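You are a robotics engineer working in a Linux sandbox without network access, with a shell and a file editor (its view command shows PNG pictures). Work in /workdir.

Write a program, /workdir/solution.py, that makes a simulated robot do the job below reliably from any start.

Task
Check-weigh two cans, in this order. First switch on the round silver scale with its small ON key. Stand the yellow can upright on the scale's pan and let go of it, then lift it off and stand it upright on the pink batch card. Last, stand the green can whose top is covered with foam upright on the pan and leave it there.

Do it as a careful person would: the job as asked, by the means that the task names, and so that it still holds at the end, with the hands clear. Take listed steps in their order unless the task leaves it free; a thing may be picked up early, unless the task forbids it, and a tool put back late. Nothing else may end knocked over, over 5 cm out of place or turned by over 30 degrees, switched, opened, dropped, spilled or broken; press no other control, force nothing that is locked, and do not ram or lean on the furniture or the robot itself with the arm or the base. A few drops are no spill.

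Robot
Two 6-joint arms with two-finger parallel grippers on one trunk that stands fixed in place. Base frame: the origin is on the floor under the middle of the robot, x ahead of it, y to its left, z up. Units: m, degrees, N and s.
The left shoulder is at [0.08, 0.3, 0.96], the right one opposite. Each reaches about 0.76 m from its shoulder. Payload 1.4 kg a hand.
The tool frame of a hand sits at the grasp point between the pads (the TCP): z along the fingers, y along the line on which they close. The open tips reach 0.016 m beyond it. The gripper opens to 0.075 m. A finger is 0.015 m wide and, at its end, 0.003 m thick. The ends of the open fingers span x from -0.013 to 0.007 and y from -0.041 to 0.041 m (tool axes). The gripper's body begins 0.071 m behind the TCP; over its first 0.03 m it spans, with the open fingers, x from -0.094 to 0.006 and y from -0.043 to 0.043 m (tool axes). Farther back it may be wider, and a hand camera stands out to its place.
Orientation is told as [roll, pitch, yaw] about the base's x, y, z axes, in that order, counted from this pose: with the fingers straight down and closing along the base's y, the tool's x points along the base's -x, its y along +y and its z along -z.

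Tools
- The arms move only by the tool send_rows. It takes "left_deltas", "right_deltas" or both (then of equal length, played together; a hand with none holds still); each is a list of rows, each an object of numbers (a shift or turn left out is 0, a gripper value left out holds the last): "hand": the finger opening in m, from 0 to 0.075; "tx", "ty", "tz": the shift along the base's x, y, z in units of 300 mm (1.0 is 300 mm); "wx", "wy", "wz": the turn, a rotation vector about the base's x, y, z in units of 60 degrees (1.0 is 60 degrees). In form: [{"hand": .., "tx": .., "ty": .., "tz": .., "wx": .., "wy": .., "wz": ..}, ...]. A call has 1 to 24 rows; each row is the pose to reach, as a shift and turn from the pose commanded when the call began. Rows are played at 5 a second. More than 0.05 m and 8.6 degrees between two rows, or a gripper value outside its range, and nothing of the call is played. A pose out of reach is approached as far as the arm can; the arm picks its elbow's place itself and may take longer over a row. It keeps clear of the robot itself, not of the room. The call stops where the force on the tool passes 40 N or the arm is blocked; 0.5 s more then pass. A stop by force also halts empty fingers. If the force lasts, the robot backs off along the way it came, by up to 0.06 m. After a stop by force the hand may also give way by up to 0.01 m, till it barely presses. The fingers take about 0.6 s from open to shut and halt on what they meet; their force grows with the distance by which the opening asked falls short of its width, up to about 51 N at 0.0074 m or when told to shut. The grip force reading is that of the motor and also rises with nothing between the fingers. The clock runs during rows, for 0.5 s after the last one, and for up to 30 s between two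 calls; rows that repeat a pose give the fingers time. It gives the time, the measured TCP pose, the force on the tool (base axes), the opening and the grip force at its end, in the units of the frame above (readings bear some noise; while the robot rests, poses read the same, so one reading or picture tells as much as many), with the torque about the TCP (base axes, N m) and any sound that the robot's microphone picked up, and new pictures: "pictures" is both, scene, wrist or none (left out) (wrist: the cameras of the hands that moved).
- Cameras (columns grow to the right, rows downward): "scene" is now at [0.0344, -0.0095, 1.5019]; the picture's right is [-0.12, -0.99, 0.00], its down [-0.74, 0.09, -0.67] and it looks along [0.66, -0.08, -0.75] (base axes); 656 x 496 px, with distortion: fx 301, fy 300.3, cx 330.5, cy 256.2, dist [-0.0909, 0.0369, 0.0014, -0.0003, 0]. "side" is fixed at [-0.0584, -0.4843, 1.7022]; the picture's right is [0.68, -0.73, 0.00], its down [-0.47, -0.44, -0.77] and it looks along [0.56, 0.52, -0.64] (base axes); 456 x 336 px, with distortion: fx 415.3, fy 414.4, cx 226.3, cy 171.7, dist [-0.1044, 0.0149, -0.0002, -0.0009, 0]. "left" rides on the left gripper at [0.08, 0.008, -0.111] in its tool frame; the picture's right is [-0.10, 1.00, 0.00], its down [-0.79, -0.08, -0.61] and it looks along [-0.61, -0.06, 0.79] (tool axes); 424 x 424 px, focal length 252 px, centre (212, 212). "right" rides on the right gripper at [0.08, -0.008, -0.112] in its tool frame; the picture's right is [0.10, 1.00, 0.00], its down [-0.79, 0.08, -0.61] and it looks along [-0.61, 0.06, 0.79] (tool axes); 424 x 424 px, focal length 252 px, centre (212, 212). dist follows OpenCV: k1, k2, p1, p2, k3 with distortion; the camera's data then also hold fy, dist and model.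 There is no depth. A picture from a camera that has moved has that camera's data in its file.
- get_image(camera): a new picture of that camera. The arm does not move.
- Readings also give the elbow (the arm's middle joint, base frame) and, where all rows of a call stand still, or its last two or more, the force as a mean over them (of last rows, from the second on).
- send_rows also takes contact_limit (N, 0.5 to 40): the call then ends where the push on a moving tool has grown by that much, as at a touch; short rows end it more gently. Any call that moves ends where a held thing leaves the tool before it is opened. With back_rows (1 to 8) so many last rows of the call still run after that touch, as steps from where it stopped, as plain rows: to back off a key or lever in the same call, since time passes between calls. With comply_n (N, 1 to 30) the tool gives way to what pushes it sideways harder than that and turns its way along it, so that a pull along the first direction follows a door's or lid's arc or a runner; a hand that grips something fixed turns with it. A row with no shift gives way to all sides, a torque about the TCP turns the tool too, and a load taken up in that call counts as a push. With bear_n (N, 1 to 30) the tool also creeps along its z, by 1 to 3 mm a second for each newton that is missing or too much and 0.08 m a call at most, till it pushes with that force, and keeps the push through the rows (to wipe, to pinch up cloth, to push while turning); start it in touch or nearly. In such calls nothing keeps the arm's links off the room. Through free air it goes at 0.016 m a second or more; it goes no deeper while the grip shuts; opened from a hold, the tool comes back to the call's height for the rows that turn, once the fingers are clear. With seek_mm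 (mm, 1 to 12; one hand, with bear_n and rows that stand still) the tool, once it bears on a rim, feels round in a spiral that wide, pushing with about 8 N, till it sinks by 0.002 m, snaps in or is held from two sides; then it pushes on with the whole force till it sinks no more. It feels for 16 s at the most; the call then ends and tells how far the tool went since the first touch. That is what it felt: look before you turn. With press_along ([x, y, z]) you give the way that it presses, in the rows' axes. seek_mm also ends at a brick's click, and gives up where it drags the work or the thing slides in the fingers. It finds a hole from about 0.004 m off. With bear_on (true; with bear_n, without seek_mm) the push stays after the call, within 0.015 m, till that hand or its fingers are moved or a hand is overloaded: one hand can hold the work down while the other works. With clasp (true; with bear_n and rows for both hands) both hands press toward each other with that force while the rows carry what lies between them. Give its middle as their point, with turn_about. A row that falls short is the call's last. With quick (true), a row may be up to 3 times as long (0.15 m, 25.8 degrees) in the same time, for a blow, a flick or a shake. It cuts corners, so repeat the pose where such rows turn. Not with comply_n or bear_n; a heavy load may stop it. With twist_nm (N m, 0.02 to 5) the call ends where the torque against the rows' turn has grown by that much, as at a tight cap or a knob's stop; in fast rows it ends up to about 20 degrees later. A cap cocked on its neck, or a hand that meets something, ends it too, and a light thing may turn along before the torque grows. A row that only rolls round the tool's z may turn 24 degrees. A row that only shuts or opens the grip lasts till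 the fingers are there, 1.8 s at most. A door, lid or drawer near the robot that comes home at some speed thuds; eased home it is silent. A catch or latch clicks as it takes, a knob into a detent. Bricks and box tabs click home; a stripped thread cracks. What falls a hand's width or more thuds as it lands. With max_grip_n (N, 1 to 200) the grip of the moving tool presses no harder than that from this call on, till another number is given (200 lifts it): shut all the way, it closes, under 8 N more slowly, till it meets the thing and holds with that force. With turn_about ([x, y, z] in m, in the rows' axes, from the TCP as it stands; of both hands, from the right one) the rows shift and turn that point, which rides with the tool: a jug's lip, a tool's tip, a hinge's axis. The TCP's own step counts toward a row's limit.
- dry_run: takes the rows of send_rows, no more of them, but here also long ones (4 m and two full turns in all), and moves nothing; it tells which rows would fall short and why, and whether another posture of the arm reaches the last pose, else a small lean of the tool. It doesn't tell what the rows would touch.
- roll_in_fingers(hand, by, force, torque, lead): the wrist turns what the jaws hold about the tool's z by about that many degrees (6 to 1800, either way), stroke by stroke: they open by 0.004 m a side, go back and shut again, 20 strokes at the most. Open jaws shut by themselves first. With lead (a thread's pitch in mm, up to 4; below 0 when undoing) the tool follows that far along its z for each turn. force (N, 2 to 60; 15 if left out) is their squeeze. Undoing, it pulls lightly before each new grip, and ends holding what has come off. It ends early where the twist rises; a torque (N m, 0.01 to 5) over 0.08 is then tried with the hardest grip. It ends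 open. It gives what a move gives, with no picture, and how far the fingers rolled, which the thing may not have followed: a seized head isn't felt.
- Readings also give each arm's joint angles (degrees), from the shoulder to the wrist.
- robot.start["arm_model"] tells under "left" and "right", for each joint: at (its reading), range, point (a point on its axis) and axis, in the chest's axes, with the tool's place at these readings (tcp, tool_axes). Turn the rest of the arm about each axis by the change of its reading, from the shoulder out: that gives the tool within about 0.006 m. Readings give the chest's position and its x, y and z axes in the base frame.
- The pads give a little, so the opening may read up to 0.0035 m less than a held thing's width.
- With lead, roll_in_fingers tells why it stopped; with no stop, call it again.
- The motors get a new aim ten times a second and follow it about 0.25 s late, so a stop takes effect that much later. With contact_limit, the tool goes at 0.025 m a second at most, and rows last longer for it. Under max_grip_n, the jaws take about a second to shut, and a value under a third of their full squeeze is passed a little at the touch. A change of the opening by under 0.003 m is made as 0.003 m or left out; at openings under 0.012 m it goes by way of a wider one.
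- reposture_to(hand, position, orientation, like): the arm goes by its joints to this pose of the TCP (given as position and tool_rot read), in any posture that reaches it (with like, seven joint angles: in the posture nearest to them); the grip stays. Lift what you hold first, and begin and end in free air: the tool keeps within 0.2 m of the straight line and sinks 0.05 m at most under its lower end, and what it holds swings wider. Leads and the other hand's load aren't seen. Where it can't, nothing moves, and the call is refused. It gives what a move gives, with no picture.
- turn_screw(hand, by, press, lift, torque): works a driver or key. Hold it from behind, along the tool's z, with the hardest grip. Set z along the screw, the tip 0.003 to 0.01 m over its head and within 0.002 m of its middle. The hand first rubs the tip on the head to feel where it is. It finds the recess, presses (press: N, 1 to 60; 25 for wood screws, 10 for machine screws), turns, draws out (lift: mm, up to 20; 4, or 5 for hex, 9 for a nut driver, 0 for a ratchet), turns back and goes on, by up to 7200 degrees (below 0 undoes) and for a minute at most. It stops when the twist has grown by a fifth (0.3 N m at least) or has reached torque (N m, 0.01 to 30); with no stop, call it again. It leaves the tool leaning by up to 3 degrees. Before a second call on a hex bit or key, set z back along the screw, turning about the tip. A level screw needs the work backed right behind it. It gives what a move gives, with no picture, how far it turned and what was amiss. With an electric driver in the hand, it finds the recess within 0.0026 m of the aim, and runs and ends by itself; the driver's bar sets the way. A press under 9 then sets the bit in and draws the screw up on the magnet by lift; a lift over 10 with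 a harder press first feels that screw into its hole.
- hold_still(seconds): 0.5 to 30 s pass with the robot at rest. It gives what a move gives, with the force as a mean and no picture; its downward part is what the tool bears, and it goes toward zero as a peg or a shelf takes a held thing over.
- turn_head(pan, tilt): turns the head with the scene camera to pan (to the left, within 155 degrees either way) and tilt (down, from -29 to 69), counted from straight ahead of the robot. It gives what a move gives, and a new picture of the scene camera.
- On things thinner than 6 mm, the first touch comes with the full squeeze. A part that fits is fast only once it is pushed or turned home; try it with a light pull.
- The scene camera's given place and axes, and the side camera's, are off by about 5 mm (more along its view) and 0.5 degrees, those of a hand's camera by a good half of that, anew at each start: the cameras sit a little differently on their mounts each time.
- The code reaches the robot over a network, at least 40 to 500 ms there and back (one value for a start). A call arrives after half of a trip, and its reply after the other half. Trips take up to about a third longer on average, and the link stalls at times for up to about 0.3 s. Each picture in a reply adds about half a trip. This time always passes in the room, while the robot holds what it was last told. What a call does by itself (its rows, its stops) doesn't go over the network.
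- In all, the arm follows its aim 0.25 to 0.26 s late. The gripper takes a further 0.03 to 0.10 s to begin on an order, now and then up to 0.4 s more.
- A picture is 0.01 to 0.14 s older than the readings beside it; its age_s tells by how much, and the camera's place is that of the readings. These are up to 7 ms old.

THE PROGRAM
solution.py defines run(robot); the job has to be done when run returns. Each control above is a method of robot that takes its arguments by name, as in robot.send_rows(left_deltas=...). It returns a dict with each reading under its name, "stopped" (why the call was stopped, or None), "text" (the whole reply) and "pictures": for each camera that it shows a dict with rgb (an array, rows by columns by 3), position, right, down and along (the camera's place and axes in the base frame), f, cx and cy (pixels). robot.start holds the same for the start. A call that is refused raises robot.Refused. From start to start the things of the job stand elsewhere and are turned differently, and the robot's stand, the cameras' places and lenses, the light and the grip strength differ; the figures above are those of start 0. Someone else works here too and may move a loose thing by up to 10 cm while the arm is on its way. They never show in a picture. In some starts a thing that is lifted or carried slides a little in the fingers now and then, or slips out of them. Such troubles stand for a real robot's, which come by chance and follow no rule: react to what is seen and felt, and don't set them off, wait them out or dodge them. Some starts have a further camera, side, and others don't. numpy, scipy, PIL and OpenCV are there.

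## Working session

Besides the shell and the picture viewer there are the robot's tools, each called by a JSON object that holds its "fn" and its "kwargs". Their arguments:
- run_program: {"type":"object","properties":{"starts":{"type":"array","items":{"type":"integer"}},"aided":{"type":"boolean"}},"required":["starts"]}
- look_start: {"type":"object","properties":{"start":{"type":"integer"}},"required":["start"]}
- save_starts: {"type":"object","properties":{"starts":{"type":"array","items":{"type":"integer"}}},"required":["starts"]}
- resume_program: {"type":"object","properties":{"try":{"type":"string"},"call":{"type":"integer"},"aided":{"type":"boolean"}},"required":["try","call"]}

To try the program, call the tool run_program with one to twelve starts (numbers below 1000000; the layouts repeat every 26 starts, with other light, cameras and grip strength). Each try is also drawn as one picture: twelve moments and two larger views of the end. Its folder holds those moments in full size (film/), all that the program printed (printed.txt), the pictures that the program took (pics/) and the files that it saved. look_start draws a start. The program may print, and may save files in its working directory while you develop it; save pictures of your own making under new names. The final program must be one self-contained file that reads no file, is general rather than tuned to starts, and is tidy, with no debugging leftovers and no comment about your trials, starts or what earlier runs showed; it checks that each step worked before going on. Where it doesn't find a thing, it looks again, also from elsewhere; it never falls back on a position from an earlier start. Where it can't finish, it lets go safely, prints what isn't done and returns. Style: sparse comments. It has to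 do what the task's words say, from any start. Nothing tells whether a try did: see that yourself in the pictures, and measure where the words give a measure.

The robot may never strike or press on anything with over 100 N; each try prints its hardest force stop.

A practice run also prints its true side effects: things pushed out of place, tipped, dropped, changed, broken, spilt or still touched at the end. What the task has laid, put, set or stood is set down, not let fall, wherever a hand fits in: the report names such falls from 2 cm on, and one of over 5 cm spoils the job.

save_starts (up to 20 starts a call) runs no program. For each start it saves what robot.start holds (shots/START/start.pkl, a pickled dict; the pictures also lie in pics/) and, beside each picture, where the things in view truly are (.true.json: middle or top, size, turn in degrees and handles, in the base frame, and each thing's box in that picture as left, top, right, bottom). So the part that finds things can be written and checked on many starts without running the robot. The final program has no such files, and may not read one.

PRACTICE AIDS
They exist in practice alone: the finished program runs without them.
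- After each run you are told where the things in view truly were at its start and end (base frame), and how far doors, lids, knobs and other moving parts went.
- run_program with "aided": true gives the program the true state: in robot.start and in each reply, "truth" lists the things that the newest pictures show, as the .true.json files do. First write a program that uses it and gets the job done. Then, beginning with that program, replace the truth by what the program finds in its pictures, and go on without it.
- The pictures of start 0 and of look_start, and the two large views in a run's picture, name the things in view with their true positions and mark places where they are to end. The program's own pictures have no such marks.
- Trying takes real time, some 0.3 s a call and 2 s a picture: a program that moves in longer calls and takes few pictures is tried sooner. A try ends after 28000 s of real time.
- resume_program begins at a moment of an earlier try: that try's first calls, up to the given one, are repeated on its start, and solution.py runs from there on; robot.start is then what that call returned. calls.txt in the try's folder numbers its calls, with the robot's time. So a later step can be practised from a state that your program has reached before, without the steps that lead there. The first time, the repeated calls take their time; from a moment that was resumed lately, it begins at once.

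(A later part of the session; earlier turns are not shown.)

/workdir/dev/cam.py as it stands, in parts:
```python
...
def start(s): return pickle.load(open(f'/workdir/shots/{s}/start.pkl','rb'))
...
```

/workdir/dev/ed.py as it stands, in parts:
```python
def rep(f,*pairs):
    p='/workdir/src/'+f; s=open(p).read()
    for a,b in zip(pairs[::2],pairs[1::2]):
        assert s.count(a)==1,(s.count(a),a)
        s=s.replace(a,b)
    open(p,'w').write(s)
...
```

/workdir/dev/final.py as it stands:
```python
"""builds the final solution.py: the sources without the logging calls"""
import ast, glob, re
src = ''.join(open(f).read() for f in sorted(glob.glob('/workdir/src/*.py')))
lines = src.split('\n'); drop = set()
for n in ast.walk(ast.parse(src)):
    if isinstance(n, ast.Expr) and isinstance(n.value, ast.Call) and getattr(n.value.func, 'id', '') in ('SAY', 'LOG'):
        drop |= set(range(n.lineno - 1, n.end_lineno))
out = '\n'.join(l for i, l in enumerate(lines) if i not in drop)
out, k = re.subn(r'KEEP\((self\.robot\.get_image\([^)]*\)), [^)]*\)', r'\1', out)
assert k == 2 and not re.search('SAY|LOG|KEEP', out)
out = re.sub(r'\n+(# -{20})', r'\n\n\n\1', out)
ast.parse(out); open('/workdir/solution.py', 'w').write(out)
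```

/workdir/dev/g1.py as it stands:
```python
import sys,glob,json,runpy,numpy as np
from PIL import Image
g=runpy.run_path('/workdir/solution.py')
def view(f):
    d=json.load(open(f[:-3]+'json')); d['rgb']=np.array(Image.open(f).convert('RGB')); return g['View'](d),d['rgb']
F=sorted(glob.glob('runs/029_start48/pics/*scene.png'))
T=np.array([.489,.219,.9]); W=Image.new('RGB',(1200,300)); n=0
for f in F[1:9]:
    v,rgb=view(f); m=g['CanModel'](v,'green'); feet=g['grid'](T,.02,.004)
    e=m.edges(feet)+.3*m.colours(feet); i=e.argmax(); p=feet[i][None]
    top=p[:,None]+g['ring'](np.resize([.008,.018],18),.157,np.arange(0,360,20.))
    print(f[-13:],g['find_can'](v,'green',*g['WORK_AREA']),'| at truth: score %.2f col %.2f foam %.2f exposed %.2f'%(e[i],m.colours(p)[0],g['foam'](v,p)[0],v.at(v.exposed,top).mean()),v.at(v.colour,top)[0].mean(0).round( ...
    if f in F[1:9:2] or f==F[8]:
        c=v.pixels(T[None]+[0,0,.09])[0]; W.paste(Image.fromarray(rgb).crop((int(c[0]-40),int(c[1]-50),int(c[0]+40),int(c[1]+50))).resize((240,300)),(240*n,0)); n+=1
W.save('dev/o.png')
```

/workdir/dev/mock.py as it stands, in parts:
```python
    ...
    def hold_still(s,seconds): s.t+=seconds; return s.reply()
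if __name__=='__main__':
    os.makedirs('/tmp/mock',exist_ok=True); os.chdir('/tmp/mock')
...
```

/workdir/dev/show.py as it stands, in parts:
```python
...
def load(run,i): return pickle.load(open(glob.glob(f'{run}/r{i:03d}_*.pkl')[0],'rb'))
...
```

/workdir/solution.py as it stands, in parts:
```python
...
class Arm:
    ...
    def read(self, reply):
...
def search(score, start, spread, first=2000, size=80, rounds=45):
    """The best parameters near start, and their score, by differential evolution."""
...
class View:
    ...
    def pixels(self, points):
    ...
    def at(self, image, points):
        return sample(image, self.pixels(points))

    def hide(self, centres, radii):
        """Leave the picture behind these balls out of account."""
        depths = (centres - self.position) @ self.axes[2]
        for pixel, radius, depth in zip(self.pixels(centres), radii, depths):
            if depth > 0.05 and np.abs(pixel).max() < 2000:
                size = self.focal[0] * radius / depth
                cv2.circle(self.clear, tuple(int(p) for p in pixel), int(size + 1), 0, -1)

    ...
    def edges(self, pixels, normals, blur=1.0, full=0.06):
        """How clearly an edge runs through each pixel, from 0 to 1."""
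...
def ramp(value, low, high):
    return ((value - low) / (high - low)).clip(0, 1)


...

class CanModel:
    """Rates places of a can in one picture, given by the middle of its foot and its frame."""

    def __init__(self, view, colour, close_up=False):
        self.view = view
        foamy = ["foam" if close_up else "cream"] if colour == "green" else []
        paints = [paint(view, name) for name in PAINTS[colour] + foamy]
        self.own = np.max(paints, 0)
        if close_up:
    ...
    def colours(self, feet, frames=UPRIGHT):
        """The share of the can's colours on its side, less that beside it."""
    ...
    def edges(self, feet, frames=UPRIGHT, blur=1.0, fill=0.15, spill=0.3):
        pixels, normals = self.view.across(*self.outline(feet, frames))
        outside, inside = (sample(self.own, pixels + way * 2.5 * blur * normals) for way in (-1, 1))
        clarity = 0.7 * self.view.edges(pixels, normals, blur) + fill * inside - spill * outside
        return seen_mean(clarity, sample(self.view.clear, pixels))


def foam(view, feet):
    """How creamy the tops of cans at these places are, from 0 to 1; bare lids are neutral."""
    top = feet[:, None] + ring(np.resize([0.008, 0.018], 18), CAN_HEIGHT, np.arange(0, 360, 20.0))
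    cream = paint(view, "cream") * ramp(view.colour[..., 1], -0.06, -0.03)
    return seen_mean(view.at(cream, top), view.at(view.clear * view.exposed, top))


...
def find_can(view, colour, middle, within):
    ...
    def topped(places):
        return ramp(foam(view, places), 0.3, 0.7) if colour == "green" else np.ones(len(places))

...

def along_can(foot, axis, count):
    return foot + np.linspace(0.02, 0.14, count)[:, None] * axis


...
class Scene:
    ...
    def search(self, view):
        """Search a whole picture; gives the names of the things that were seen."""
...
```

```bash
cd /workdir && sed -n 1030,1414p solution.py
```

```text
    @property
    def pan(self):
        return np.r_[self.scale[:2], TABLE + PAN_HEIGHT]

    def place(self, where):
        return self.pan if where == "pan" else np.r_[self.card[:2], TABLE + 0.002]

    def fallen(self, colour):
        return self.axes[colour][2] < 0.5

    def miss(self, colour, where):
        """How far the can stands off the middle of the pan or card; at 1 it is at the edge."""
        offset = self.cans[colour] - self.place(where)
        if self.fallen(colour):
            return np.inf
        if where == "pan":
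            return np.linalg.norm(offset) / (PAN_RADIUS - CAN_RADIUS)
        return (np.abs(unit(self.card[2] + np.array([0, 90])) @ offset) / (CARD_SIZE / 2 - FOOT_RADIUS)).max()

    def view(self):
        view = View(self.robot.get_image(camera="scene")["pictures"]["scene"])
        view.position += self.offset
        for arm in self.arms.values():
            centres, radii = arm.posture.balls(arm.opening)
            view.hide(centres, radii + 0.006)
        return view

    def look_for(self, names, see):
        """Look until these things have shown, turning the head elsewhere if they don't."""
        missing = set(names) - see(self.view())
        for pan, tilt in GLANCES:
            if not missing:
                return
            self.robot.turn_head(pan=self.bearing + pan, tilt=tilt)
            missing -= see(self.view())
        if missing:
            raise Failed("could not find " + " or ".join(NAMES[name] for name in sorted(missing)))

    def survey(self):
        """Find the things and what stands round them, and leave the head facing them."""
        self.robot.turn_head(pan=0, tilt=48)
        self.look_for(["yellow", "green", "pan"], self.search)
        middle = np.mean([self.pan, self.pan, *self.cans.values()], 0)
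        self.bearing = float(np.degrees(np.arctan2(middle[1], middle[0])))
        self.robot.turn_head(pan=self.bearing, tilt=48)
        self.search(self.view())

    def search(self, view):
        """Search a whole picture; gives the names of the things that were seen."""
        seen = {colour for colour in ("yellow", "green") if self.see_can(view, colour)}
        lids = [foot for foot in find_lids(view, *WORK_AREA)
                if all(np.linalg.norm(foot - can) > 0.05 for can in self.cans.values())]
        row = [foot for foot in lids if np.mean([abs(foot[0] - other[0]) < 0.025 for other in lids]) > 0.5]
        self.row = sorted(row, key=lambda foot: -foot[1]) or self.row
        for foot in row:
            mask_can(view, foot)
        near = min([foot[0] - 0.01 for foot in self.row] or [foot[0] - 0.1 for foot in self.cans.values()],
                   default=0.25)
        scale, score = find_scale(view, np.array([near + 0.25, 0, TABLE]), np.array([0.25, 0.9]))
        if score > 0.6:
            self.scale = scale
            self.board = find_board(view, self.pan)
            seen.add("pan")
            self.see_card(view)
        return seen

    def update(self, view, held=None):
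        """Follow the things that may have moved; gives the names of those that were seen."""
        for foot in self.row:
            mask_can(view, foot)
        if held:
            mask_can(view, self.cans[held], self.axes[held])
        seen = {colour for colour in ("yellow", "green") if colour != held and self.see_can(view, colour)}
        if self.see_card(view):
            seen.add("card")
        if any(foot[2] > TABLE + 0.02 for foot in self.cans.values()):
            return seen | {"pan"}
        scale, score = find_scale(view, self.pan - PAN_HEIGHT * UP, 0.13)
        if score > 0.6:
            seen.add("pan")
            if np.linalg.norm((scale - self.scale)[:2]) > 0.012:
                self.scale = scale
        return seen

    def see_can(self, view, colour):
        foot, score, least = None, 0.0, 0.42
        if colour in self.cans:
            foot, score = find_can(view, colour, np.r_[self.cans[colour][:2], TABLE], 0.16)
        if colour in self.cans and self.scale is not None:
            on_pan, pan_score = find_can(view, colour, self.pan, 0.045)
            if pan_score > max(least, score - 0.1) and np.linalg.norm(on_pan - self.pan) < 0.055:
                foot, score = on_pan, pan_score
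        if score < least:
            foot, score = find_can(view, colour, *WORK_AREA)
            least = 0.54 if colour == "yellow" else least
        fits = [(foot, UP, score)] if score >= least else []
        if colour == self.handled:
            foot, axis, score = find_fallen_can(view, colour, self.cans[colour])
            fits += [(foot, axis, score - 0.05)] if score > 0.48 else []
        if fits:
            self.cans[colour], self.axes[colour], _ = max(
                fits, key=lambda fit: fit[2] - 0.3 * painted_end(view, colour, *fit[:2]))
        if colour in self.cans:
            mask_can(view, self.cans[colour], self.axes[colour])
        return bool(fits)

    def see_card(self, view):
        card, share = find_card(view, self.pan, self.card)
        if share > 0.22:
            self.card = card
        return share > 0.22

    def shift(self, change):
        """Bring the head camera's places into line with what a hand has measured."""
        change = np.r_[change[:2], 0]
        self.offset += change
        self.cans = {colour: foot + change for colour, foot in self.cans.items()}
        self.row = [foot + change for foot in self.row]
        self.scale = self.scale + change
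        self.card = None if self.card is None else self.card + change
        self.board += change[0]

    def posts(self, without=None, scale_radius=0.09):
        """Everything in the way, as upright cylinders (x, y, radius, top)."""
        posts = [(self.board + 5, 0, 5, TABLE + 0.1)]
        for colour in sorted(set(self.cans) - {without}):
            posts += can_posts(self.cans[colour], self.axes[colour])
        if scale_radius:
            posts += [(*(self.pan + BODY[0] * unit(self.scale[2]))[:2], scale_radius, self.pan[2])]
        if self.row:
            first, x = self.row[0], np.median([foot[0] for foot in self.row[:4]])
            unseen = [np.array([x, first[1] - 0.071 * i, TABLE]) for i in range(1, 7)]
            for foot in self.row[:4] + [foot for foot in unseen if all(
                    np.linalg.norm(foot - other) > 0.03 for other in self.row[:4])]:
                posts += can_posts(foot)
            posts += [(first[0] - 0.045, first[1] + y, 0.015, TABLE + 0.06) for y in np.arange(0, 0.17, 0.04)]
        return posts

    def card_posts(self):
        return [] if self.card is None else [(*self.card[:2], 0.06, self.place("card")[2])]

    def free_spots(self, colour, step=0.03):
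        """Places on the table where a can may wait."""
        near = (self.row[0][0] if self.row else min(foot[0] for foot in self.cans.values())) + 0.03
        spots = grid(np.array([near + 0.15, self.pan[1] + 0.28, TABLE]), np.array([0.15, 0.28]), step)
        return spots[gaps(spots[:, None], CAN_RADIUS, self.posts(colour) + self.card_posts()) > 0.03]


# ---------------------------------------------------------------- the job

HAND_SCORE = {"yellow": 0.5, "green": 0.4}


def parking(hand):
    return np.array([0.24, 0.46 * SIDE[hand], 1.15, 35 * SIDE[hand], 50, 0])


class Job:
    def __init__(self, robot):
        self.arms = {hand: Arm(robot, hand) for hand in SIDE}
        self.scene = Scene(robot, self.arms)
        self.unlucky_hand = None

    def prepare(self):
        for hand, arm in self.arms.items():
            x, y, park = min(arm.pose[0], 0.27), arm.pose[1], parking(hand)
            arm.follow([[x, y, 1.035, 0, 8, 0], [0.26, (y + park[1]) / 2, 1.1, park[3] / 2, 35, 0], park],
                       keep_lead=False)
            arm.look()  # the open fingers calibrate the hand's camera
        self.scene.survey()

    def retire(self, arm, colour=None, back_off=True):
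        """Let go of the can if the hand holds it, take the hand up and away, and open it."""
        if arm.holding:
            with suppress(Stopped):
                self.let_go(arm, colour)
            if arm.holding:
                arm.grip(OPEN)
        for again in range(3):
            if np.linalg.norm(arm.position - parking(arm.hand)[:3]) < 0.05:
                break
            if back_off or again:
                clear = shifted(arm.pose, -0.016, 0.04)
                with suppress(Stopped):
                    arm.follow([clear, clear - 0.06 * np.r_[arm.axes[:, 2], 0, 0, 0]], 0.05)
            with suppress(Stopped):
                arm.travel(parking(arm.hand), self.scene.posts())
        else:
            raise Failed(f"the {arm.hand} arm is stuck")
        if arm.opening < OPEN - 0.004:
            arm.grip(OPEN)

    def switch_on(self):
        """Press the ON key until the display shows digits. The key toggles, with a click."""
        scene = self.scene
        for _ in range(3):
            arm = self.arms[self.key_press()[0]]
            with suppress(Stopped):
                keys = self.find_key(arm)
                for _ in range(3 if keys else 0):
                    self.press_key(arm, keys)
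                    key, digits, score = measure_scale(arm.look(), scene.scale, 0.012)
                    clicks = sum(each.clicks for each in self.arms.values())
                    lit = digits > 0.03 if digits is not None and score > 0.6 else clicks % 2
                    if lit:
                        return self.retire(arm, back_off=False)
                    keys = [key]
            self.retire(arm)
            scene.look_for(["pan"], scene.update)
        raise Failed("the display stayed blank")

    def key_press(self, hands=SIDE):
        scene = self.scene
        posts = scene.posts(scale_radius=0) + [(*scene.pan[:2], PAN_RADIUS, TABLE + 0.026)]
        return plan_press(on_key(scene.scale), scene.pan, posts, hands)

    def find_key(self, arm):
        """Take the shut hand over the key and see it from there; gives a list of sightings."""
        scene = self.scene
        arm.grip(0.0)
        arm.travel(shifted(self.key_press([arm.hand])[1], -0.015, 0.075), scene.posts())
        key, _, score = measure_scale(arm.look(), scene.scale, 0.03)
        if score < 0.4:
            return []
        scene.shift(key - on_key(scene.scale))
        return [key]

    def press_key(self, arm, keys):
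        _, pose = self.key_press([arm.hand])
        goal = np.r_[keys[0] - fingertip(pose), pose[3:]]
        for up in (0.045, 0.028):
            arm.follow([shifted(goal, up=up)], 0.05)
            arm.settle(shifted(goal, up=up), height=0.008)
            key, _, score = measure_scale(arm.look(), self.scene.scale, 0.012)
            keys = keys + [key]
            goal[:3] = (key if score > 0.8 else np.median(keys, 0)) - fingertip(pose)
        arm.settle(np.r_[goal[:2], arm.pose[2], goal[3:]], 0.0012, 0.008)
        touch = np.r_[arm.pose[:2], goal[2] - 0.002, arm.pose[3:]]
        arm.stroke([touch, touch, touch, shifted(touch, up=0.03)], [0, -PRESS, -PRESS, 0], True)
        arm.follow([shifted(goal, -0.015, 0.075)], 0.06)

    def pick(self, arm, colour, grasp):
        """Close the fingers on the can; False if it isn't there or isn't caught."""
        scene, axes, point = self.scene, axes_of(grasp), grasp[:3]
        along, height = scene.axes[colour], (point - scene.cans[colour]) @ scene.axes[colour]
        if along @ axes[:, 0] > 0:  # a lying can may be taken the other way round
            along, height = -along, CAN_HEIGHT - height
        inward, lying, aim = np.cross(along, axes[:, 1]), scene.fallen(colour), None

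        def short_of(pose, distance):
            return backed(pose, distance) if lying else shifted(pose, -distance)

        arm.travel(shifted(short_of(grasp, STAND_OFF), up=DROOP), scene.posts())
        for back, tolerance in [(0.052, 0.045), (0.024, 0.02), (0, 0.02)]:
            top, axis, score = measure_can(arm.look(), colour, point - height * along, along, 0.13)
            seen = top - (CAN_HEIGHT - height) * axis
            if score >= HAND_SCORE[colour] and np.linalg.norm((seen - point)[:2]) < tolerance:
                lean = Rotation.from_rotvec(0.7 * (np.cross(along, axis) @ inward) * inward).as_matrix()
                point, aim = seen, pose_of(seen, lean @ axes)
                aim[2] = max(aim[2], grasp[2] - 0.003)
            elif aim is None or not lying:  # from close by, a lying can shows little but its end
                return False
            arm.follow([short_of(aim, back)], 0.05)
            arm.settle(short_of(aim, back), tries=2)
        arm.grip(0.0, 4)
        arm.above_foot = height
        return arm.holding

    def carry(self, arm, colour, leave, foot, axis=UP):
        """Lift the can and take the hand to leave, where the can rests with this foot and axis,
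        or else put it back; True if it got there."""
        scene, held, posts = self.scene, arm.pose, self.scene.posts(colour) + self.scene.card_posts()
        offset, along = scene.cans[colour] - arm.position, scene.axes[colour]
        offset[:2] = (offset @ along) * along[:2]
        can = (offset + np.outer(np.linspace(0, CAN_HEIGHT, 3), along)) @ arm.axes
        there, back = (leave, foot, axis), (held, scene.cans[colour], along)
        for end in (there, there, back):
            path, least = plan_carry(arm.hand, arm.pose, end[0], can, posts)
            if least < -0.01:
                continue
            down = shifted(end[0], up=-0.004)
            try:
                # The contact limit also makes the move slow and even.
                arm.stroke([arm.pose, *path, down, down], [CAN_WEIGHT] * (len(path) + 2) + [0], False,
                           contact_limit=40)
                _, scene.cans[colour], scene.axes[colour] = end
                return end is there
            except Stopped:
                scene.cans[colour] = np.r_[(arm.position + arm.axes @ can[0])[:2], TABLE]
                if arm.opening < 0.06:  # the can is gone, or hangs by its neck
                    break
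        return False

    def let_go(self, arm, colour):
        """Let the surface take the can, open, and centre the fingers so that none touches it."""
        for _ in range(6):
            arm.relax()
            if arm.aim[0][2] - arm.position[2] < 0.004:
                break
        arm.grip(OPEN)
        for _ in range(0 if self.scene.fallen(colour) else 2):
            top, axis, score = measure_can(arm.look(), colour, arm.position - arm.above_foot * UP, UP, 0.02)
            offset = top - arm.position
            aside = (offset - (offset @ axis) * axis) @ arm.axes[:, 1]
            if score < HAND_SCORE[colour] or abs(aside) < 0.0025:
                break
            step = np.clip(aside, -0.005, 0.005) * unit(arm.pose[3] + 90)
            arm.follow([arm.pose + np.r_[step, 0, 0, 0]], 0.03)

    @contextmanager
    def handling(self, hand, colour, spare):
        """An arm to move the can with; it ends empty and out of the way, whatever happens."""
        if spare < -0.003:
            raise Failed(f"no hand has room to move {NAMES[colour]}")
        self.scene.handled = colour
        try:
            with suppress(Stopped):
                yield self.arms[hand]
        finally:
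            self.retire(self.arms[hand], colour)

    def move(self, colour, where):
        """One try at taking an upright can to the pan or card; True if it was set down there."""
        scene = self.scene
        hand, grasp, spot, spare = plan_move(scene.cans[colour], scene.place(where), scene.posts(colour),
                                             scene.free_spots(colour))
        with self.handling(hand, colour, spare) as arm:
            if self.pick(arm, colour, grasp):
                scene.update(scene.view(), held=colour)
                goal = scene.place(where) if spot is None else spot
                leave = plan_setting_down(hand, arm.pose, scene.cans[colour], goal, scene.posts(colour))
                return self.carry(arm, colour, leave, goal) and spot is None
        return False

    def right(self, colour):
        """One step towards standing a fallen can up again."""
        scene = self.scene
        spare, hand, grasp, leave, foot, axis = plan_righting(
            scene.cans[colour], scene.axes[colour], scene.posts(colour), scene.free_spots(colour, 0.055),
            self.unlucky_hand)
        self.unlucky_hand = hand
        with self.handling(hand, colour, spare) as arm:
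            if self.pick(arm, colour, grasp):
                if self.carry(arm, colour, shifted(leave, up=arm.pose[2] - grasp[2]), foot, axis):
                    self.unlucky_hand = None

    def stand(self, colour, where):
        """Stand a can on the pan or card, and see that it stands there."""
        scene, times_set_down = self.scene, 0
        scene.look_for([colour, where], scene.update)
        for _ in range(12):
            set_down = False
            if scene.fallen(colour):
                self.right(colour)
            else:
                set_down = self.move(colour, where)
            times_set_down += set_down
            scene.look_for([colour, where], scene.update)
            if set_down and scene.miss(colour, where) < (0.75 if times_set_down == 1 else 1.2):
                return
        raise Failed(f"{NAMES[colour]} would not stand on {NAMES[where]}")

    def check(self):
        """See that both cans still stand where they belong."""
        for colour, where in [("yellow", "card"), ("green", "pan")]:
            self.scene.look_for([colour, where], self.scene.update)
            if self.scene.miss(colour, where) > 1.8:
                self.stand(colour, where)


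def run(robot):
    job = Job(robot)
    steps = [("finding the things", job.prepare),
             ("switching the scale on", job.switch_on),
             ("weighing the yellow can", lambda: job.stand("yellow", "pan")),
             ("standing the yellow can on the card", lambda: job.stand("yellow", "card")),
             ("standing the foamy green can on the pan", lambda: job.stand("green", "pan")),
             ("the last check", job.check)]
    for done, (_, step) in enumerate(steps):
        try:
            step()
        except (Failed, Stopped, robot.Refused) as error:
            print(f"Stopped: {error}. Not done:", "; ".join(name for name, _ in steps[done:]))
            return
    print("Done.")
```

```bash
cd /workdir && python3 dev/g1.py; ls runs/029_start48/ runs/029_start48/pics | head -60; ls shots | wc -l; cat shots/0/pics/000_scene.true.json | head -c 2500
```

```text
007_scene.png (None, 0.0) | at truth: score 0.57 col 0.54 foam 0.49 exposed 0.25 [ 0.368  0.002 -0.01 ] [248. 247. 239.]
008_scene.png (None, 0.0) | at truth: score 0.57 col 0.55 foam 0.48 exposed 0.23 [ 0.373  0.002 -0.009] [249. 248. 241.]
009_scene.png (None, 0.0) | at truth: score 0.56 col 0.55 foam 0.48 exposed 0.23 [ 0.373  0.003 -0.01 ] [249. 248. 240.]
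010_scene.png (None, 0.0) | at truth: score 0.57 col 0.55 foam 0.50 exposed 0.23 [ 0.373  0.003 -0.01 ] [249. 248. 241.]
011_scene.png (array([0.49477501, 0.21817474, 0.9       ]), np.float32(0.67838496)) | at truth: score 0.66 col 0.76 foam 0.80 exposed 0.60 [ 0.472  0.01  -0.042] [241. 239. 225.]
012_scene.png (array([0.49471999, 0.21815808, 0.9       ]), np.float32(0.68958765)) | at truth: score 0.67 col 0.78 foam 0.84 exposed 0.68 [ 0.47   0.015 -0.054] [241. 238. 224.]
013_scene.png (None, 0.0) | at truth: score 0.56 col 0.56 foam 0.35 exposed 0.20 [ 0.382  0.002 -0.009] [251. 250. 243.]
014_scene.png (None, 0.0) | at truth: score 0.58 col 0.56 foam 0.50 exposed 0.25 [ 0.374  0.004 -0.016] [249. 248. 241.]
runs/029_start48/:
calls.txt
film
film.png
pics
printed.txt
solution.py

runs/029_start48/pics:
000_left.json
000_left.png
000_right.json
000_right.png
000_scene.json
000_scene.png
000_side.json
000_side.png
003_left.json
003_left.png
006_right.json
006_right.png
007_scene.json
007_scene.png
008_scene.json
008_scene.png
009_scene.json
009_scene.png
010_scene.json
010_scene.png
011_scene.json
011_scene.png
012_scene.json
012_scene.png
013_scene.json
013_scene.png
014_scene.json
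014_scene.png
019_right.json
019_right.png
023_right.json
023_right.png
025_right.json
025_right.png
032_right.json
032_right.png
038_scene.json
038_scene.png
041_right.json
041_right.png
045_right.json
045_right.png
048_right.json
048_right.png
052_scene.json
052_scene.png
057_right.json
057_right.png
061_scene.json
061_scene.png
062_scene.json
40
{"time_s": 0.0, "things": [{"name": "scale power key", "centre": [0.576, -0.295, 0.924], "handles": [[0.576, -0.295, 0.925]], "moves": "slides", "axis": [0.0, 0.0, -1.0], "now": -0.0, "shut_open": [0.0, 0.002]}, {"name": "pilsner can", "centre": [0.398, 0.083, 0.978], "size": [0.066, 0.066, 0.157], "yaw": -63.0, "tilt": 0, "foot_top_z": [0.9, 1.057], "box": [242, 262, 284, 327]}, {"name": "scale pan", "top": [0.552, -0.213, 0.934], "size": [0.084, 0.084], "yaw": -90.0}, {"name": "batch card", "centre": [0.546, 0.028, 0.901], "size": [0.127, 0.076, 0.002], "yaw": -127.0, "tilt": 0, "foot_top_z": [0.9, 0.902], "box": [265, 247, 320, 283]}, {"name": "foamy dark ale can", "centre": [0.541, 0.199, 0.978], "size": [0.066, 0.066, 0.157], "yaw": 24.0, "tilt": 0, "foot_top_z": [0.9, 1.057], "box": [195, 220, 239, 282]}, {"name": "can tab", "centre": [0.39, -0.482, 1.054], "handles": [[0.383, -0.484, 1.054]], "moves": "turns", "axis": [-0.28, 0.96, 0.0], "pivot": [0.4, -0.479, 1.053], "now": -0.0, "shut_open": [0.0, 85.0], "box": [524, 244, 536, 254]}, {"name": "can tab", "centre": [0.39, -0.406, 1.054], "handles": [[0.384, -0.411, 1.054]], "moves": "turns", "axis": [-0.61, 0.79, 0.0], "pivot": [0.398, -0.4, 1.053], "now": -0.0, "shut_open": [0.0, 85.0], "box": [490, 249, 503, 257]}, {"name": "dark ale can", "centre": [0.4, -0.479, 0.979], "size": [0.066, 0.066, 0.157], "yaw": 26.0, "tilt": 0, "foot_top_z": [0.9, 1.057], "box": [489, 237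, 541, 297]}, {"name": "dark ale can", "centre": [0.398, -0.4, 0.978], "size": [0.066, 0.066, 0.157], "yaw": 38.0, "tilt": 0, "foot_top_z": [0.9, 1.057], "box": [463, 241, 508, 303]}, {"name": "can tab", "centre": [0.408, -0.548, 1.054], "handles": [[0.413, -0.543, 1.054]], "moves": "turns", "axis": [0.72, -0.69, 0.0], "pivot": [0.401, -0.556, 1.053], "now": -0.0, "shut_open": [0.0, 85.0], "box": [549, 239, 560, 246]}, {"name": "dark ale can", "centre": [0.401, -0.556, 0.979], "size": [0.066, 0.066, 0.157], "yaw": -74.0, "tilt": 0, "foot_top_z": [0.9, 1.057], "box": [517, 234, 571, 293]}, {"name": "can tab", "centre": [0.378, -0.321, 1.054], "handles": [[0.373, -0.316, 1.054]], "moves": "turns", "axis": [0.71, 0.71, 0.0], "pivot": [0.386, -0.329, 1.053], "now": -0.0, "shut_open": [0.0, 85.0], "box": [460, 256, 469, 266]}, {"name": "dark ale can", "centre": [0.386, -0.329, 0.978], "size": [0.066, 0.066, 0.157], "yaw": 5.0, "tilt": 0, "foot_top_z": [0.9, 1.057], "box": [432, 248, 480, 304]}, {"name": "can tab", "centre": [0.391, -0.627
```

```bash
cd /workdir && cat > dev/g2.py <<'EOF'
import sys,glob,json,runpy,pickle,os,re,numpy as np
from PIL import Image
from multiprocessing import Pool
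g=runpy.run_path('/workdir/solution.py')
def view(f):
    d=json.load(open(f[:-3]+'json')); d['rgb']=np.array(Image.open(f).convert('RGB')); return g['View'](d)
def truth(n):
    T=json.load(open(f'shots/{n%26}/pics/000_scene.true.json'))['things']
    return [(t['name'],np.array(t['centre'])) for t in T if 'dark ale can' in t['name']]
def one(a):
    f,n=a
    v=view(f); m=g['CanModel'](v,'green'); out=[]
    for name,c in truth(n):
        T=np.r_[c[:2],.9]
        px=v.pixels(T[None]+[0,0,.157])[0]
        if not(20<px[0]<636 and 20<px[1]<476): continue
        feet=g['grid'](T,.016,.004)
        e=m.edges(feet)+.3*m.colours(feet); i=e.argmax(); p=feet[i][None]
        top=p[:,None]+g['ring'](np.resize([.008,.018],18),.157,np.arange(0,360,20.))
        rgb=v.at(v.rgb,top)[0]; ex=v.at(v.exposed,top)[0]
        cream=g['paint'](v,'cream')*g['ramp'](v.colour[...,1],-.06,-.03)
        out.append((f,'foamy' in name,float(e[i]),float(g['foam'](v,p)[0]),float(ex.mean()),float((v.at(cream,top)[0]*ex).sum()/(ex.sum()+1e-3)),rgb.mean(0).round().tolist(),float(v.at(v.colour,top)[0][:,0].mean())))
    return out
if __name__=='__main__':
    F=[(f'shots/{n}/pics/000_scene.png',n) for n in range(40)]
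    for d in sorted(glob.glob('runs/*_start*')):
        n=int(re.search(r'start(\d+)',d).group(1))
        F+=[(f,n) for f in sorted(glob.glob(d+'/pics/*scene.png'))[1:3]]
    print(len(F))
    with Pool(8) as p: R=sum(p.map(one,F),[])
    pickle.dump(R,open('dev/g2.pkl','wb'))
    R=[r for r in R if r[2]>.4]
    print('foamy, lowest')
    for r in sorted([r for r in R if r[1]],key=lambda r:r[3])[:22]: print(r[0][5:-10],'sc %.2f foam %.2f ex %.2f cream %.2f'%r[2:6],r[6],'%.2f'%r[7])
    print('bare, highest foam')
    for r in sorted([r for r in R if not r[1]],key=lambda r:-r[3])[:14]: print(r[0][5:-10],'sc %.2f foam %.2f ex %.2f cream %.2f'%r[2:6],r[6],'%.2f'%r[7])
    print('bare, least exposed')
    for r in sorted([r for r in R if not r[1]],key=lambda r:r[4])[:14]: print(r[0][5:-10],'sc %.2f foam %.2f ex %.2f cream %.2f'%r[2:6],r[6],'%.2f'%r[7])
    print(sum(r[1] for r in R),sum(not r[1] for r in R))
EOF
nproc; time python3 dev/g2.py
```

```text
2
203
foamy, lowest
029_start48/pics/008 sc 0.57 foam 0.48 ex 0.23 cream 0.69 [249.0, 248.0, 241.0] 0.37
029_start48/pics/007 sc 0.57 foam 0.49 ex 0.25 cream 0.68 [248.0, 247.0, 239.0] 0.37
/30/pics/000 sc 0.64 foam 0.66 ex 0.54 cream 0.73 [243.0, 235.0, 215.0] 0.38
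/13/pics/000 sc 0.59 foam 0.77 ex 1.00 cream 0.77 [201.0, 197.0, 183.0] 0.49
005_start2/pics/006 sc 0.61 foam 0.82 ex 1.00 cream 0.82 [223.0, 218.0, 214.0] 0.38
009_start0/pics/006 sc 0.58 foam 0.82 ex 0.66 cream 0.87 [237.0, 228.0, 217.0] 0.31
/35/pics/000 sc 0.46 foam 0.85 ex 0.65 cream 0.90 [242.0, 226.0, 197.0] 0.32
007_start0/pics/006 sc 0.58 foam 0.87 ex 0.81 cream 0.90 [236.0, 226.0, 215.0] 0.31
010_start2/pics/007 sc 0.59 foam 0.87 ex 0.99 cream 0.87 [221.0, 217.0, 213.0] 0.37
018_start18/pics/008 sc 0.65 foam 0.87 ex 1.00 cream 0.87 [163.0, 172.0, 162.0] 0.24
021_start42/pics/008 sc 0.67 foam 0.88 ex 0.74 cream 0.92 [235.0, 215.0, 184.0] 0.33
006_start19/pics/006 sc 0.64 foam 0.88 ex 1.00 cream 0.88 [220.0, 217.0, 215.0] 0.42
007_start0/pics/007 sc 0.58 foam 0.88 ex 0.77 cream 0.92 [237.0, 229.0, 218.0] 0.34
006_start20/pics/006 sc 0.59 foam 0.89 ex 0.71 cream 0.93 [234.0, 226.0, 209.0] 0.39
018_start18/pics/007 sc 0.64 foam 0.89 ex 1.00 cream 0.89 [163.0, 173.0, 163.0] 0.25
/27/pics/000 sc 0.58 foam 0.90 ex 0.79 cream 0.93 [230.0, 228.0, 213.0] 0.39
029_start50/pics/006 sc 0.57 foam 0.90 ex 0.75 cream 0.94 [235.0, 221.0, 203.0] 0.34
021_start44/pics/007 sc 0.65 foam 0.90 ex 1.00 cream 0.90 [218.0, 207.0, 189.0] 0.32
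021_start44/pics/008 sc 0.65 foam 0.91 ex 1.00 cream 0.91 [217.0, 205.0, 188.0] 0.31
021_start42/pics/007 sc 0.66 foam 0.91 ex 0.74 cream 0.95 [236.0, 217.0, 185.0] 0.34
009_start0/pics/007 sc 0.58 foam 0.91 ex 0.77 cream 0.95 [236.0, 228.0, 217.0] 0.33
027_start43/pics/007 sc 0.54 foam 0.92 ex 0.76 cream 0.96 [235.0, 225.0, 211.0] 0.32
bare, highest foam
006_start19/pics/006 sc 0.42 foam 0.04 ex 0.67 cream 0.04 [195.0, 199.0, 207.0] 0.32
/37/pics/000 sc 0.42 foam 0.04 ex 1.00 cream 0.04 [163.0, 160.0, 155.0] 0.16
027_start19/pics/007 sc 0.40 foam 0.03 ex 0.64 cream 0.04 [203.0, 205.0, 215.0] 0.36
005_start19/pics/006 sc 0.41 foam 0.03 ex 0.67 cream 0.03 [193.0, 196.0, 205.0] 0.31
005_start10/pics/006 sc 0.41 foam 0.03 ex 0.51 cream 0.03 [210.0, 212.0, 211.0] 0.32
018_start19/pics/006 sc 0.41 foam 0.02 ex 0.67 cream 0.03 [193.0, 197.0, 206.0] 0.31
017_start12/pics/007 sc 0.48 foam 0.02 ex 0.91 cream 0.02 [203.0, 192.0, 191.0] 0.28
017_start10/pics/006 sc 0.42 foam 0.02 ex 0.50 cream 0.02 [210.0, 212.0, 211.0] 0.33
021_start41/pics/006 sc 0.43 foam 0.02 ex 1.00 cream 0.02 [165.0, 170.0, 176.0] 0.15
006_start10/pics/006 sc 0.42 foam 0.02 ex 0.50 cream 0.02 [211.0, 212.0, 212.0] 0.33
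021_start40/pics/006 sc 0.42 foam 0.02 ex 1.00 cream 0.02 [180.0, 176.0, 177.0] 0.22
017_start10/pics/007 sc 0.43 foam 0.02 ex 0.52 cream 0.02 [209.0, 211.0, 211.0] 0.32
021_start42/pics/007 sc 0.40 foam 0.01 ex 0.93 cream 0.02 [109.0, 100.0, 94.0] -0.58
/12/pics/000 sc 0.42 foam 0.01 ex 0.80 cream 0.01 [192.0, 182.0, 181.0] 0.38
bare, least exposed
029_start48/pics/007 sc 0.42 foam 0.01 ex 0.08 cream 0.02 [252.0, 253.0, 253.0] 0.40
022_start42/pics/149 sc 0.41 foam 0.00 ex 0.25 cream 0.00 [232.0, 230.0, 227.0] 0.39
023_start42/pics/150 sc 0.41 foam 0.00 ex 0.25 cream 0.00 [233.0, 231.0, 228.0] 0.38
021_start42/pics/007 sc 0.43 foam 0.00 ex 0.28 cream 0.00 [230.0, 228.0, 225.0] 0.38
021_start42/pics/008 sc 0.44 foam 0.00 ex 0.28 cream 0.00 [230.0, 228.0, 225.0] 0.38
005_start20/pics/006 sc 0.44 foam 0.00 ex 0.31 cream 0.00 [238.0, 238.0, 238.0] 0.45
006_start20/pics/037 sc 0.42 foam 0.00 ex 0.35 cream 0.00 [238.0, 238.0, 238.0] 0.50
006_start20/pics/006 sc 0.42 foam 0.00 ex 0.37 cream 0.00 [233.0, 233.0, 233.0] 0.42
017_start11/pics/007 sc 0.58 foam 0.00 ex 0.49 cream 0.00 [220.0, 220.0, 223.0] 0.38
017_start11/pics/006 sc 0.58 foam 0.00 ex 0.49 cream 0.00 [219.0, 219.0, 223.0] 0.38
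017_start10/pics/006 sc 0.42 foam 0.02 ex 0.50 cream 0.02 [210.0, 212.0, 211.0] 0.33
006_start10/pics/006 sc 0.42 foam 0.02 ex 0.50 cream 0.02 [211.0, 212.0, 212.0] 0.33
/11/pics/000 sc 0.57 foam 0.00 ex 0.51 cream 0.00 [222.0, 222.0, 224.0] 0.38
005_start10/pics/006 sc 0.41 foam 0.03 ex 0.51 cream 0.03 [210.0, 212.0, 211.0] 0.32
191 266
real	0m15.174s
user	0m27.752s
sys	0m1.875s
```

```bash
cd /workdir && cat > dev/g3.py <<'EOF'
import sys,glob,json,pickle,os,re,numpy as np
from PIL import Image
from multiprocessing import Pool
src=open('/workdir/solution.py').read()
def load(lo,hi):
    g={}; exec(src.replace('ramp(foam(view, places), 0.3, 0.7)',f'ramp(foam(view, places), {lo}, {hi})'),g); return g
G=[load(.3,.7),load(.1,.4),load(.05,.25)]
def view(g,f,gain=1):
    d=json.load(open(f[:-3]+'json')); d['rgb']=(np.array(Image.open(f).convert('RGB'))*float(gain)).clip(0,255); return g['View'](d)
def truth(n):
    T=json.load(open(f'shots/{n%26}/pics/000_scene.true.json'))['things']
    return [np.r_[t['centre'][:2],.9] for t in T if 'foamy' in t['name']]
def one(a):
    f,n=a; T=truth(n)
    if not T: return None
    T=T[0]; out=[]
    for g in G:
        o=[]
        for gain in (1,1.15,1.3):
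            v=view(g,f,gain); foot,s=g['find_can'](v,'green',*g['WORK_AREA'])
            o.append('-' if s<.42 else 'T' if np.linalg.norm(foot-T)<.03 else 'F')
        v=view(g,f); v.hide(g['along_can'](T,g['UP'],8)+[0,0,.01],np.full(8,.05)); foot,s=g['find_can'](v,'green',*g['WORK_AREA'])
        o.append('-' if s<.42 else 'F')
        out.append(''.join(o))
    return f,out
if __name__=='__main__':
    F={}
    for d in sorted(glob.glob('runs/*_start*')):
        n=int(re.search(r'start(\d+)',d).group(1))
        if d[5:8] in('022','023','024','025','026'): continue
        P=sorted(glob.glob(d+'/pics/*scene.png'))[1:2]
        if P and int(P[0].split('/')[-1][:3])<10: F[n]=(P[0],n)
    F=list(F.values())+[(f'shots/{n}/pics/000_scene.png',n) for n in range(40)]
    with Pool(2) as p: R=[r for r in p.map(one,F) if r]
    for f,o in R:
        if any(x!='TTT-' for x in o): print(f,o)
    for i in range(len(G)): print([ {c:sum(o[i][k]==c for _,o in R) for c in 'TF-'} for k in range(4)])
EOF
time python3 dev/g3.py
```

```text
runs/028_start0/pics/006_scene.png ['T---', 'TT--', 'TT--']
runs/017_start10/pics/006_scene.png ['TT--', 'TT--', 'TT--']
runs/020_start16/pics/007_scene.png ['TT--', 'TT--', 'TT--']
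runs/027_start19/pics/006_scene.png ['T---', 'TT--', 'TTT-']
runs/020_start2/pics/006_scene.png ['TT--', 'TT--', 'TT--']
runs/006_start20/pics/006_scene.png ['TT--', 'TT--', 'TT--']
runs/005_start30/pics/006_scene.png ['T---', 'TT--', 'TT--']
runs/028_start1/pics/006_scene.png ['TT--', 'TT--', 'TT--']
runs/028_start4/pics/006_scene.png ['TT--', 'TTT-', 'TTT-']
runs/028_start6/pics/007_scene.png ['----', '----', '-F--']
runs/017_start11/pics/006_scene.png ['TT--', 'TT--', 'TT--']
runs/017_start12/pics/006_scene.png ['--T-', 'TTT-', 'TTT-']
runs/017_start13/pics/006_scene.png ['TT--', 'TTT-', 'TTT-']
runs/017_start14/pics/006_scene.png ['F---', 'FF--', 'FF--']
runs/017_start7/pics/006_scene.png ['TT--', 'TTT-', 'TTT-']
runs/027_start8/pics/006_scene.png ['TT--', 'TTT-', 'TTT-']
runs/017_start9/pics/007_scene.png ['T---', 'TT--', 'TT--']
runs/018_start17/pics/006_scene.png ['TT--', 'TTT-', 'TTT-']
runs/020_start21/pics/007_scene.png ['TT--', 'TTT-', 'TTT-']
runs/020_start24/pics/006_scene.png ['TT--', 'TT--', 'TTT-']
runs/021_start42/pics/007_scene.png ['TT--', 'TT--', 'TT--']
runs/027_start43/pics/006_scene.png ['TT--', 'TT--', 'TT--']
runs/021_start44/pics/007_scene.png ['TT--', 'TT--', 'TTT-']
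runs/021_start45/pics/006_scene.png ['TT--', 'TTT-', 'TTT-']
runs/027_start33/pics/006_scene.png ['TT--', 'TTT-', 'TTT-']
runs/029_start47/pics/007_scene.png ['TT--', 'TTT-', 'TTT-']
runs/029_start48/pics/007_scene.png ['----', 'T---', 'T---']
runs/029_start50/pics/006_scene.png ['TT--', 'TT--', 'TT--']
runs/029_start52/pics/006_scene.png ['TT--', 'TTT-', 'TTT-']
runs/029_start54/pics/006_scene.png ['TT--', 'TTT-', 'TTT-']
runs/029_start56/pics/006_scene.png ['TT--', 'TTT-', 'TTT-']
shots/0/pics/000_scene.png ['TT--', 'TT--', 'TTT-']
shots/1/pics/000_scene.png ['TT--', 'TTT-', 'TTT-']
shots/2/pics/000_scene.png ['----', '----', '----']
shots/3/pics/000_scene.png ['TT--', 'TTT-', 'TTT-']
shots/4/pics/000_scene.png ['TT--', 'TTT-', 'TTT-']
shots/6/pics/000_scene.png ['----', '----', '----']
shots/9/pics/000_scene.png ['TT--', 'TT--', 'TT--']
shots/10/pics/000_scene.png ['TT--', 'TT--', 'TT--']
shots/11/pics/000_scene.png ['TT--', 'TTT-', 'TTT-']
shots/19/pics/000_scene.png ['T---', 'T---', 'TTTF']
shots/20/pics/000_scene.png ['T---', 'T---', 'T---']
shots/21/pics/000_scene.png ['TT--', 'TTT-', 'TTT-']
shots/25/pics/000_scene.png ['----', '----', '----']
shots/26/pics/000_scene.png ['TT--', 'TTT-', 'TTT-']
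shots/27/pics/000_scene.png ['T---', 'TT--', 'TT--']
shots/28/pics/000_scene.png ['----', '----', '----']
shots/30/pics/000_scene.png ['T---', 'T---', 'T---']
shots/31/pics/000_scene.png ['TT--', 'TT--', 'TT--']
shots/32/pics/000_scene.png ['----', '----', '----']
shots/35/pics/000_scene.png ['T---', 'T---', 'T---']
shots/36/pics/000_scene.png ['TTT-', 'T-T-', 'TTT-']
shots/38/pics/000_scene.png ['----', 'TT--', 'TTT-']
shots/39/pics/000_scene.png ['TT--', 'TT--', 'TT--']
[{'T': 77, 'F': 1, '-': 9}, {'T': 68, 'F': 0, '-': 19}, {'T': 35, 'F': 0, '-': 52}, {'T': 0, 'F': 0, '-': 87}]
[{'T': 80, 'F': 1, '-': 6}, {'T': 74, 'F': 1, '-': 12}, {'T': 53, 'F': 0, '-': 34}, {'T': 0, 'F': 0, '-': 87}]
[{'T': 80, 'F': 1, '-': 6}, {'T': 76, 'F': 2, '-': 9}, {'T': 59, 'F': 0, '-': 28}, {'T': 0, 'F': 1, '-': 86}]
real	2m28.120s
user	4m35.229s
sys	0m12.621s
```

```bash
cd /workdir && cat > dev/g4.py <<'EOF'
import sys,glob,json,re,numpy as np
sys.path.insert(0,'dev')
from g3 import *
from PIL import ImageDraw
fs=['runs/017_start14/pics/006_scene.png','runs/028_start6/pics/007_scene.png','runs/017_start12/pics/006_scene.png','runs/029_start48/pics/007_scene.png']
W=Image.new('RGB',(1312,992))
for i,f in enumerate(fs):
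    n=int(re.search(r'start(\d+)',f).group(1)); T=truth(n)[0]
    im=Image.open(f).convert('RGB'); D=ImageDraw.Draw(im)
    for g,c in zip(G[:2],('red','yellow')):
        v=view(g,f); foot,s=g['find_can'](v,'green',*g['WORK_AREA'])
        print(f,T,foot,s,None if foot is None else g['foam'](v,foot[None]))
        if foot is not None:
            x,y=v.pixels(foot[None]+[0,0,.157])[0]; r=9 if c=='red' else 12; D.ellipse((x-r,y-r,x+r,y+r),outline=c)
    x,y=v.pixels(T[None]+[0,0,.157])[0]; D.line((x-4,y,x+4,y),'blue'); D.line((x,y-4,x,y+4),'blue')
    W.paste(im,(656*(i%2),496*(i//2)))
W.save('dev/o.png')
EOF
python3 dev/g4.py
```

```text
runs/017_start14/pics/006_scene.png [0.571 0.174 0.9  ] [0.60090792 0.17910498 0.9       ] 0.58737355 [0.58737206]
runs/017_start14/pics/006_scene.png [0.571 0.174 0.9  ] [0.60102268 0.17896138 0.9       ] 0.58683133 [0.58272874]
runs/028_start6/pics/007_scene.png [0.645 0.217 0.9  ] None 0.0 None
runs/028_start6/pics/007_scene.png [0.645 0.217 0.9  ] None 0.0 None
runs/017_start12/pics/006_scene.png [0.512 0.171 0.9  ] None 0.0 None
runs/017_start12/pics/006_scene.png [0.512 0.171 0.9  ] [0.50247262 0.17073724 0.9       ] 0.50123227 [0.9989685]
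runs/029_start48/pics/007_scene.png [0.489 0.219 0.9  ] None 0.0 None
runs/029_start48/pics/007_scene.png [0.489 0.219 0.9  ] [0.49080073 0.21642802 0.9       ] 0.5787269 [0.3700794]
```

View /workdir/dev/o.png

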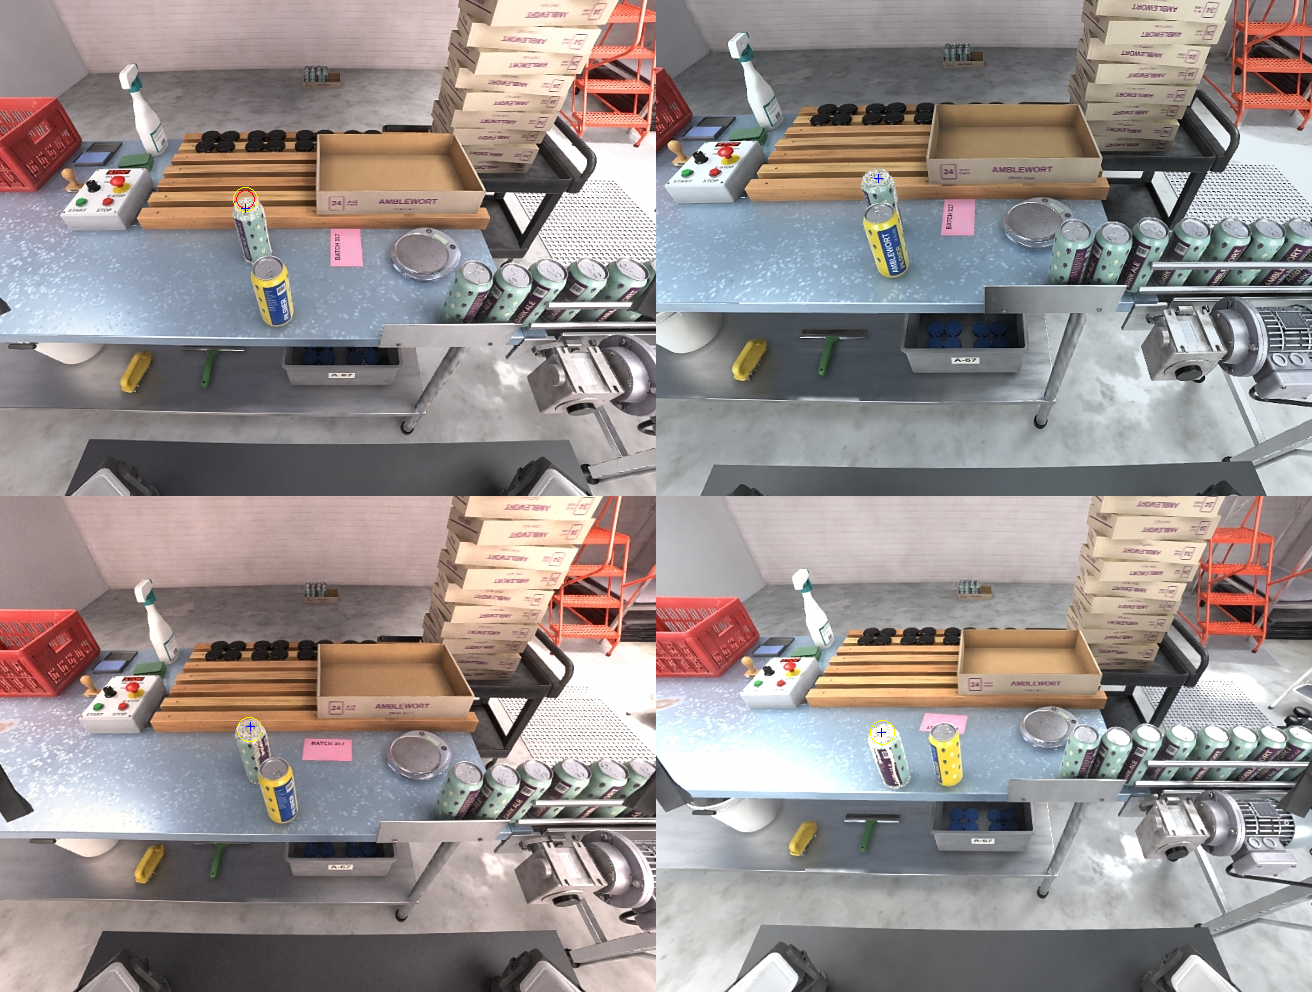

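```bash
cd /workdir && cp -r src dev/src_v3 && python3 - <<'EOF'
import sys; sys.path.insert(0,'dev')
from ed import rep
rep('f_find.py','ramp(foam(view, places), 0.3, 0.7)','ramp(foam(view, places), 0.1, 0.4)')
EOF
python3 dev/final.py; diff solution.py dev/solution_v3.py
cat > dev/g5.py <<'EOF'
"""Old against new foam threshold, yellow masked first, on every saved head picture of the final runs."""
import sys,glob,json,re,numpy as np
sys.path.insert(0,'dev')
from PIL import Image
from multiprocessing import Pool
def load(f):
    g={}; exec(open(f).read(),g); return g
G=[load('dev/solution_v3.py'),load('solution.py')]
def one(f):
    out=[]
    for g in G:
        d=json.load(open(f[:-3]+'json')); d['rgb']=np.array(Image.open(f).convert('RGB')); v=g['View'](d)
        y,s=g['find_can'](v,'yellow',*g['WORK_AREA'])
        if s>.5: g['mask_can'](v,y)
        foot,s=g['find_can'](v,'green',*g['WORK_AREA'])
        out.append((foot if s>=.42 else None,float(s)))
    return f,out
if __name__=='__main__':
    F=[f'shots/{n}/pics/000_scene.png' for n in range(40)]+sorted(glob.glob('runs/029*/pics/*scene.png'))+sorted(glob.glob('runs/028*/pics/*scene.png'))
    with Pool(2) as p: R=p.map(one,F)
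    same=0
    for f,((a,sa),(b,sb)) in R:
        if (a is None)!=(b is None) or (a is not None and np.linalg.norm(a-b)>.008): print(f,None if a is None else a.round(3),'%.2f'%sa,None if b is None else b.round(3),'%.2f'%sb)
        else: same+=1
    print(same,'same of',len(R))
EOF
time python3 dev/g5.py; python3 dev/mock.py 0 5 | tail -3
```

```text
547c547
<         return ramp(foam(view, places), 0.1, 0.4) if colour == "green" else np.ones(len(places))
---
>         return ramp(foam(view, places), 0.3, 0.7) if colour == "green" else np.ones(len(places))
runs/029_start48/pics/007_scene.png None 0.00 [0.491 0.216 0.9  ] 0.58
runs/029_start48/pics/009_scene.png None 0.00 [0.49  0.216 0.9  ] 0.58
runs/029_start48/pics/010_scene.png None 0.00 [0.49  0.216 0.9  ] 0.58
runs/029_start48/pics/014_scene.png None 0.00 [0.491 0.216 0.9  ] 0.59
runs/029_start48/pics/038_scene.png None 0.00 [0.491 0.216 0.9  ] 0.59
runs/029_start48/pics/061_scene.png None 0.00 [0.49  0.216 0.9  ] 0.57
runs/029_start48/pics/062_scene.png None 0.00 [0.49  0.216 0.9  ] 0.57
runs/029_start48/pics/074_scene.png None 0.00 [0.49  0.216 0.9  ] 0.58
runs/029_start48/pics/086_scene.png None 0.00 [0.49  0.216 0.9  ] 0.58
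runs/029_start48/pics/112_scene.png None 0.00 [0.49  0.216 0.9  ] 0.58
runs/029_start48/pics/113_scene.png None 0.00 [0.49  0.216 0.9  ] 0.57
runs/029_start48/pics/114_scene.png None 0.00 [0.49  0.216 0.9  ] 0.57
runs/029_start48/pics/115_scene.png None 0.00 [0.49  0.216 0.9  ] 0.57
runs/028_start6/pics/137_scene.png None 0.00 [0.642 0.224 0.9  ] 0.43
466 same of 480
0 ok 124 76 cpu 10.0
Done.
5 ok 187 109 cpu 13.7
real	3m39.050s
user	6m41.255s
sys	0m27.314s
```

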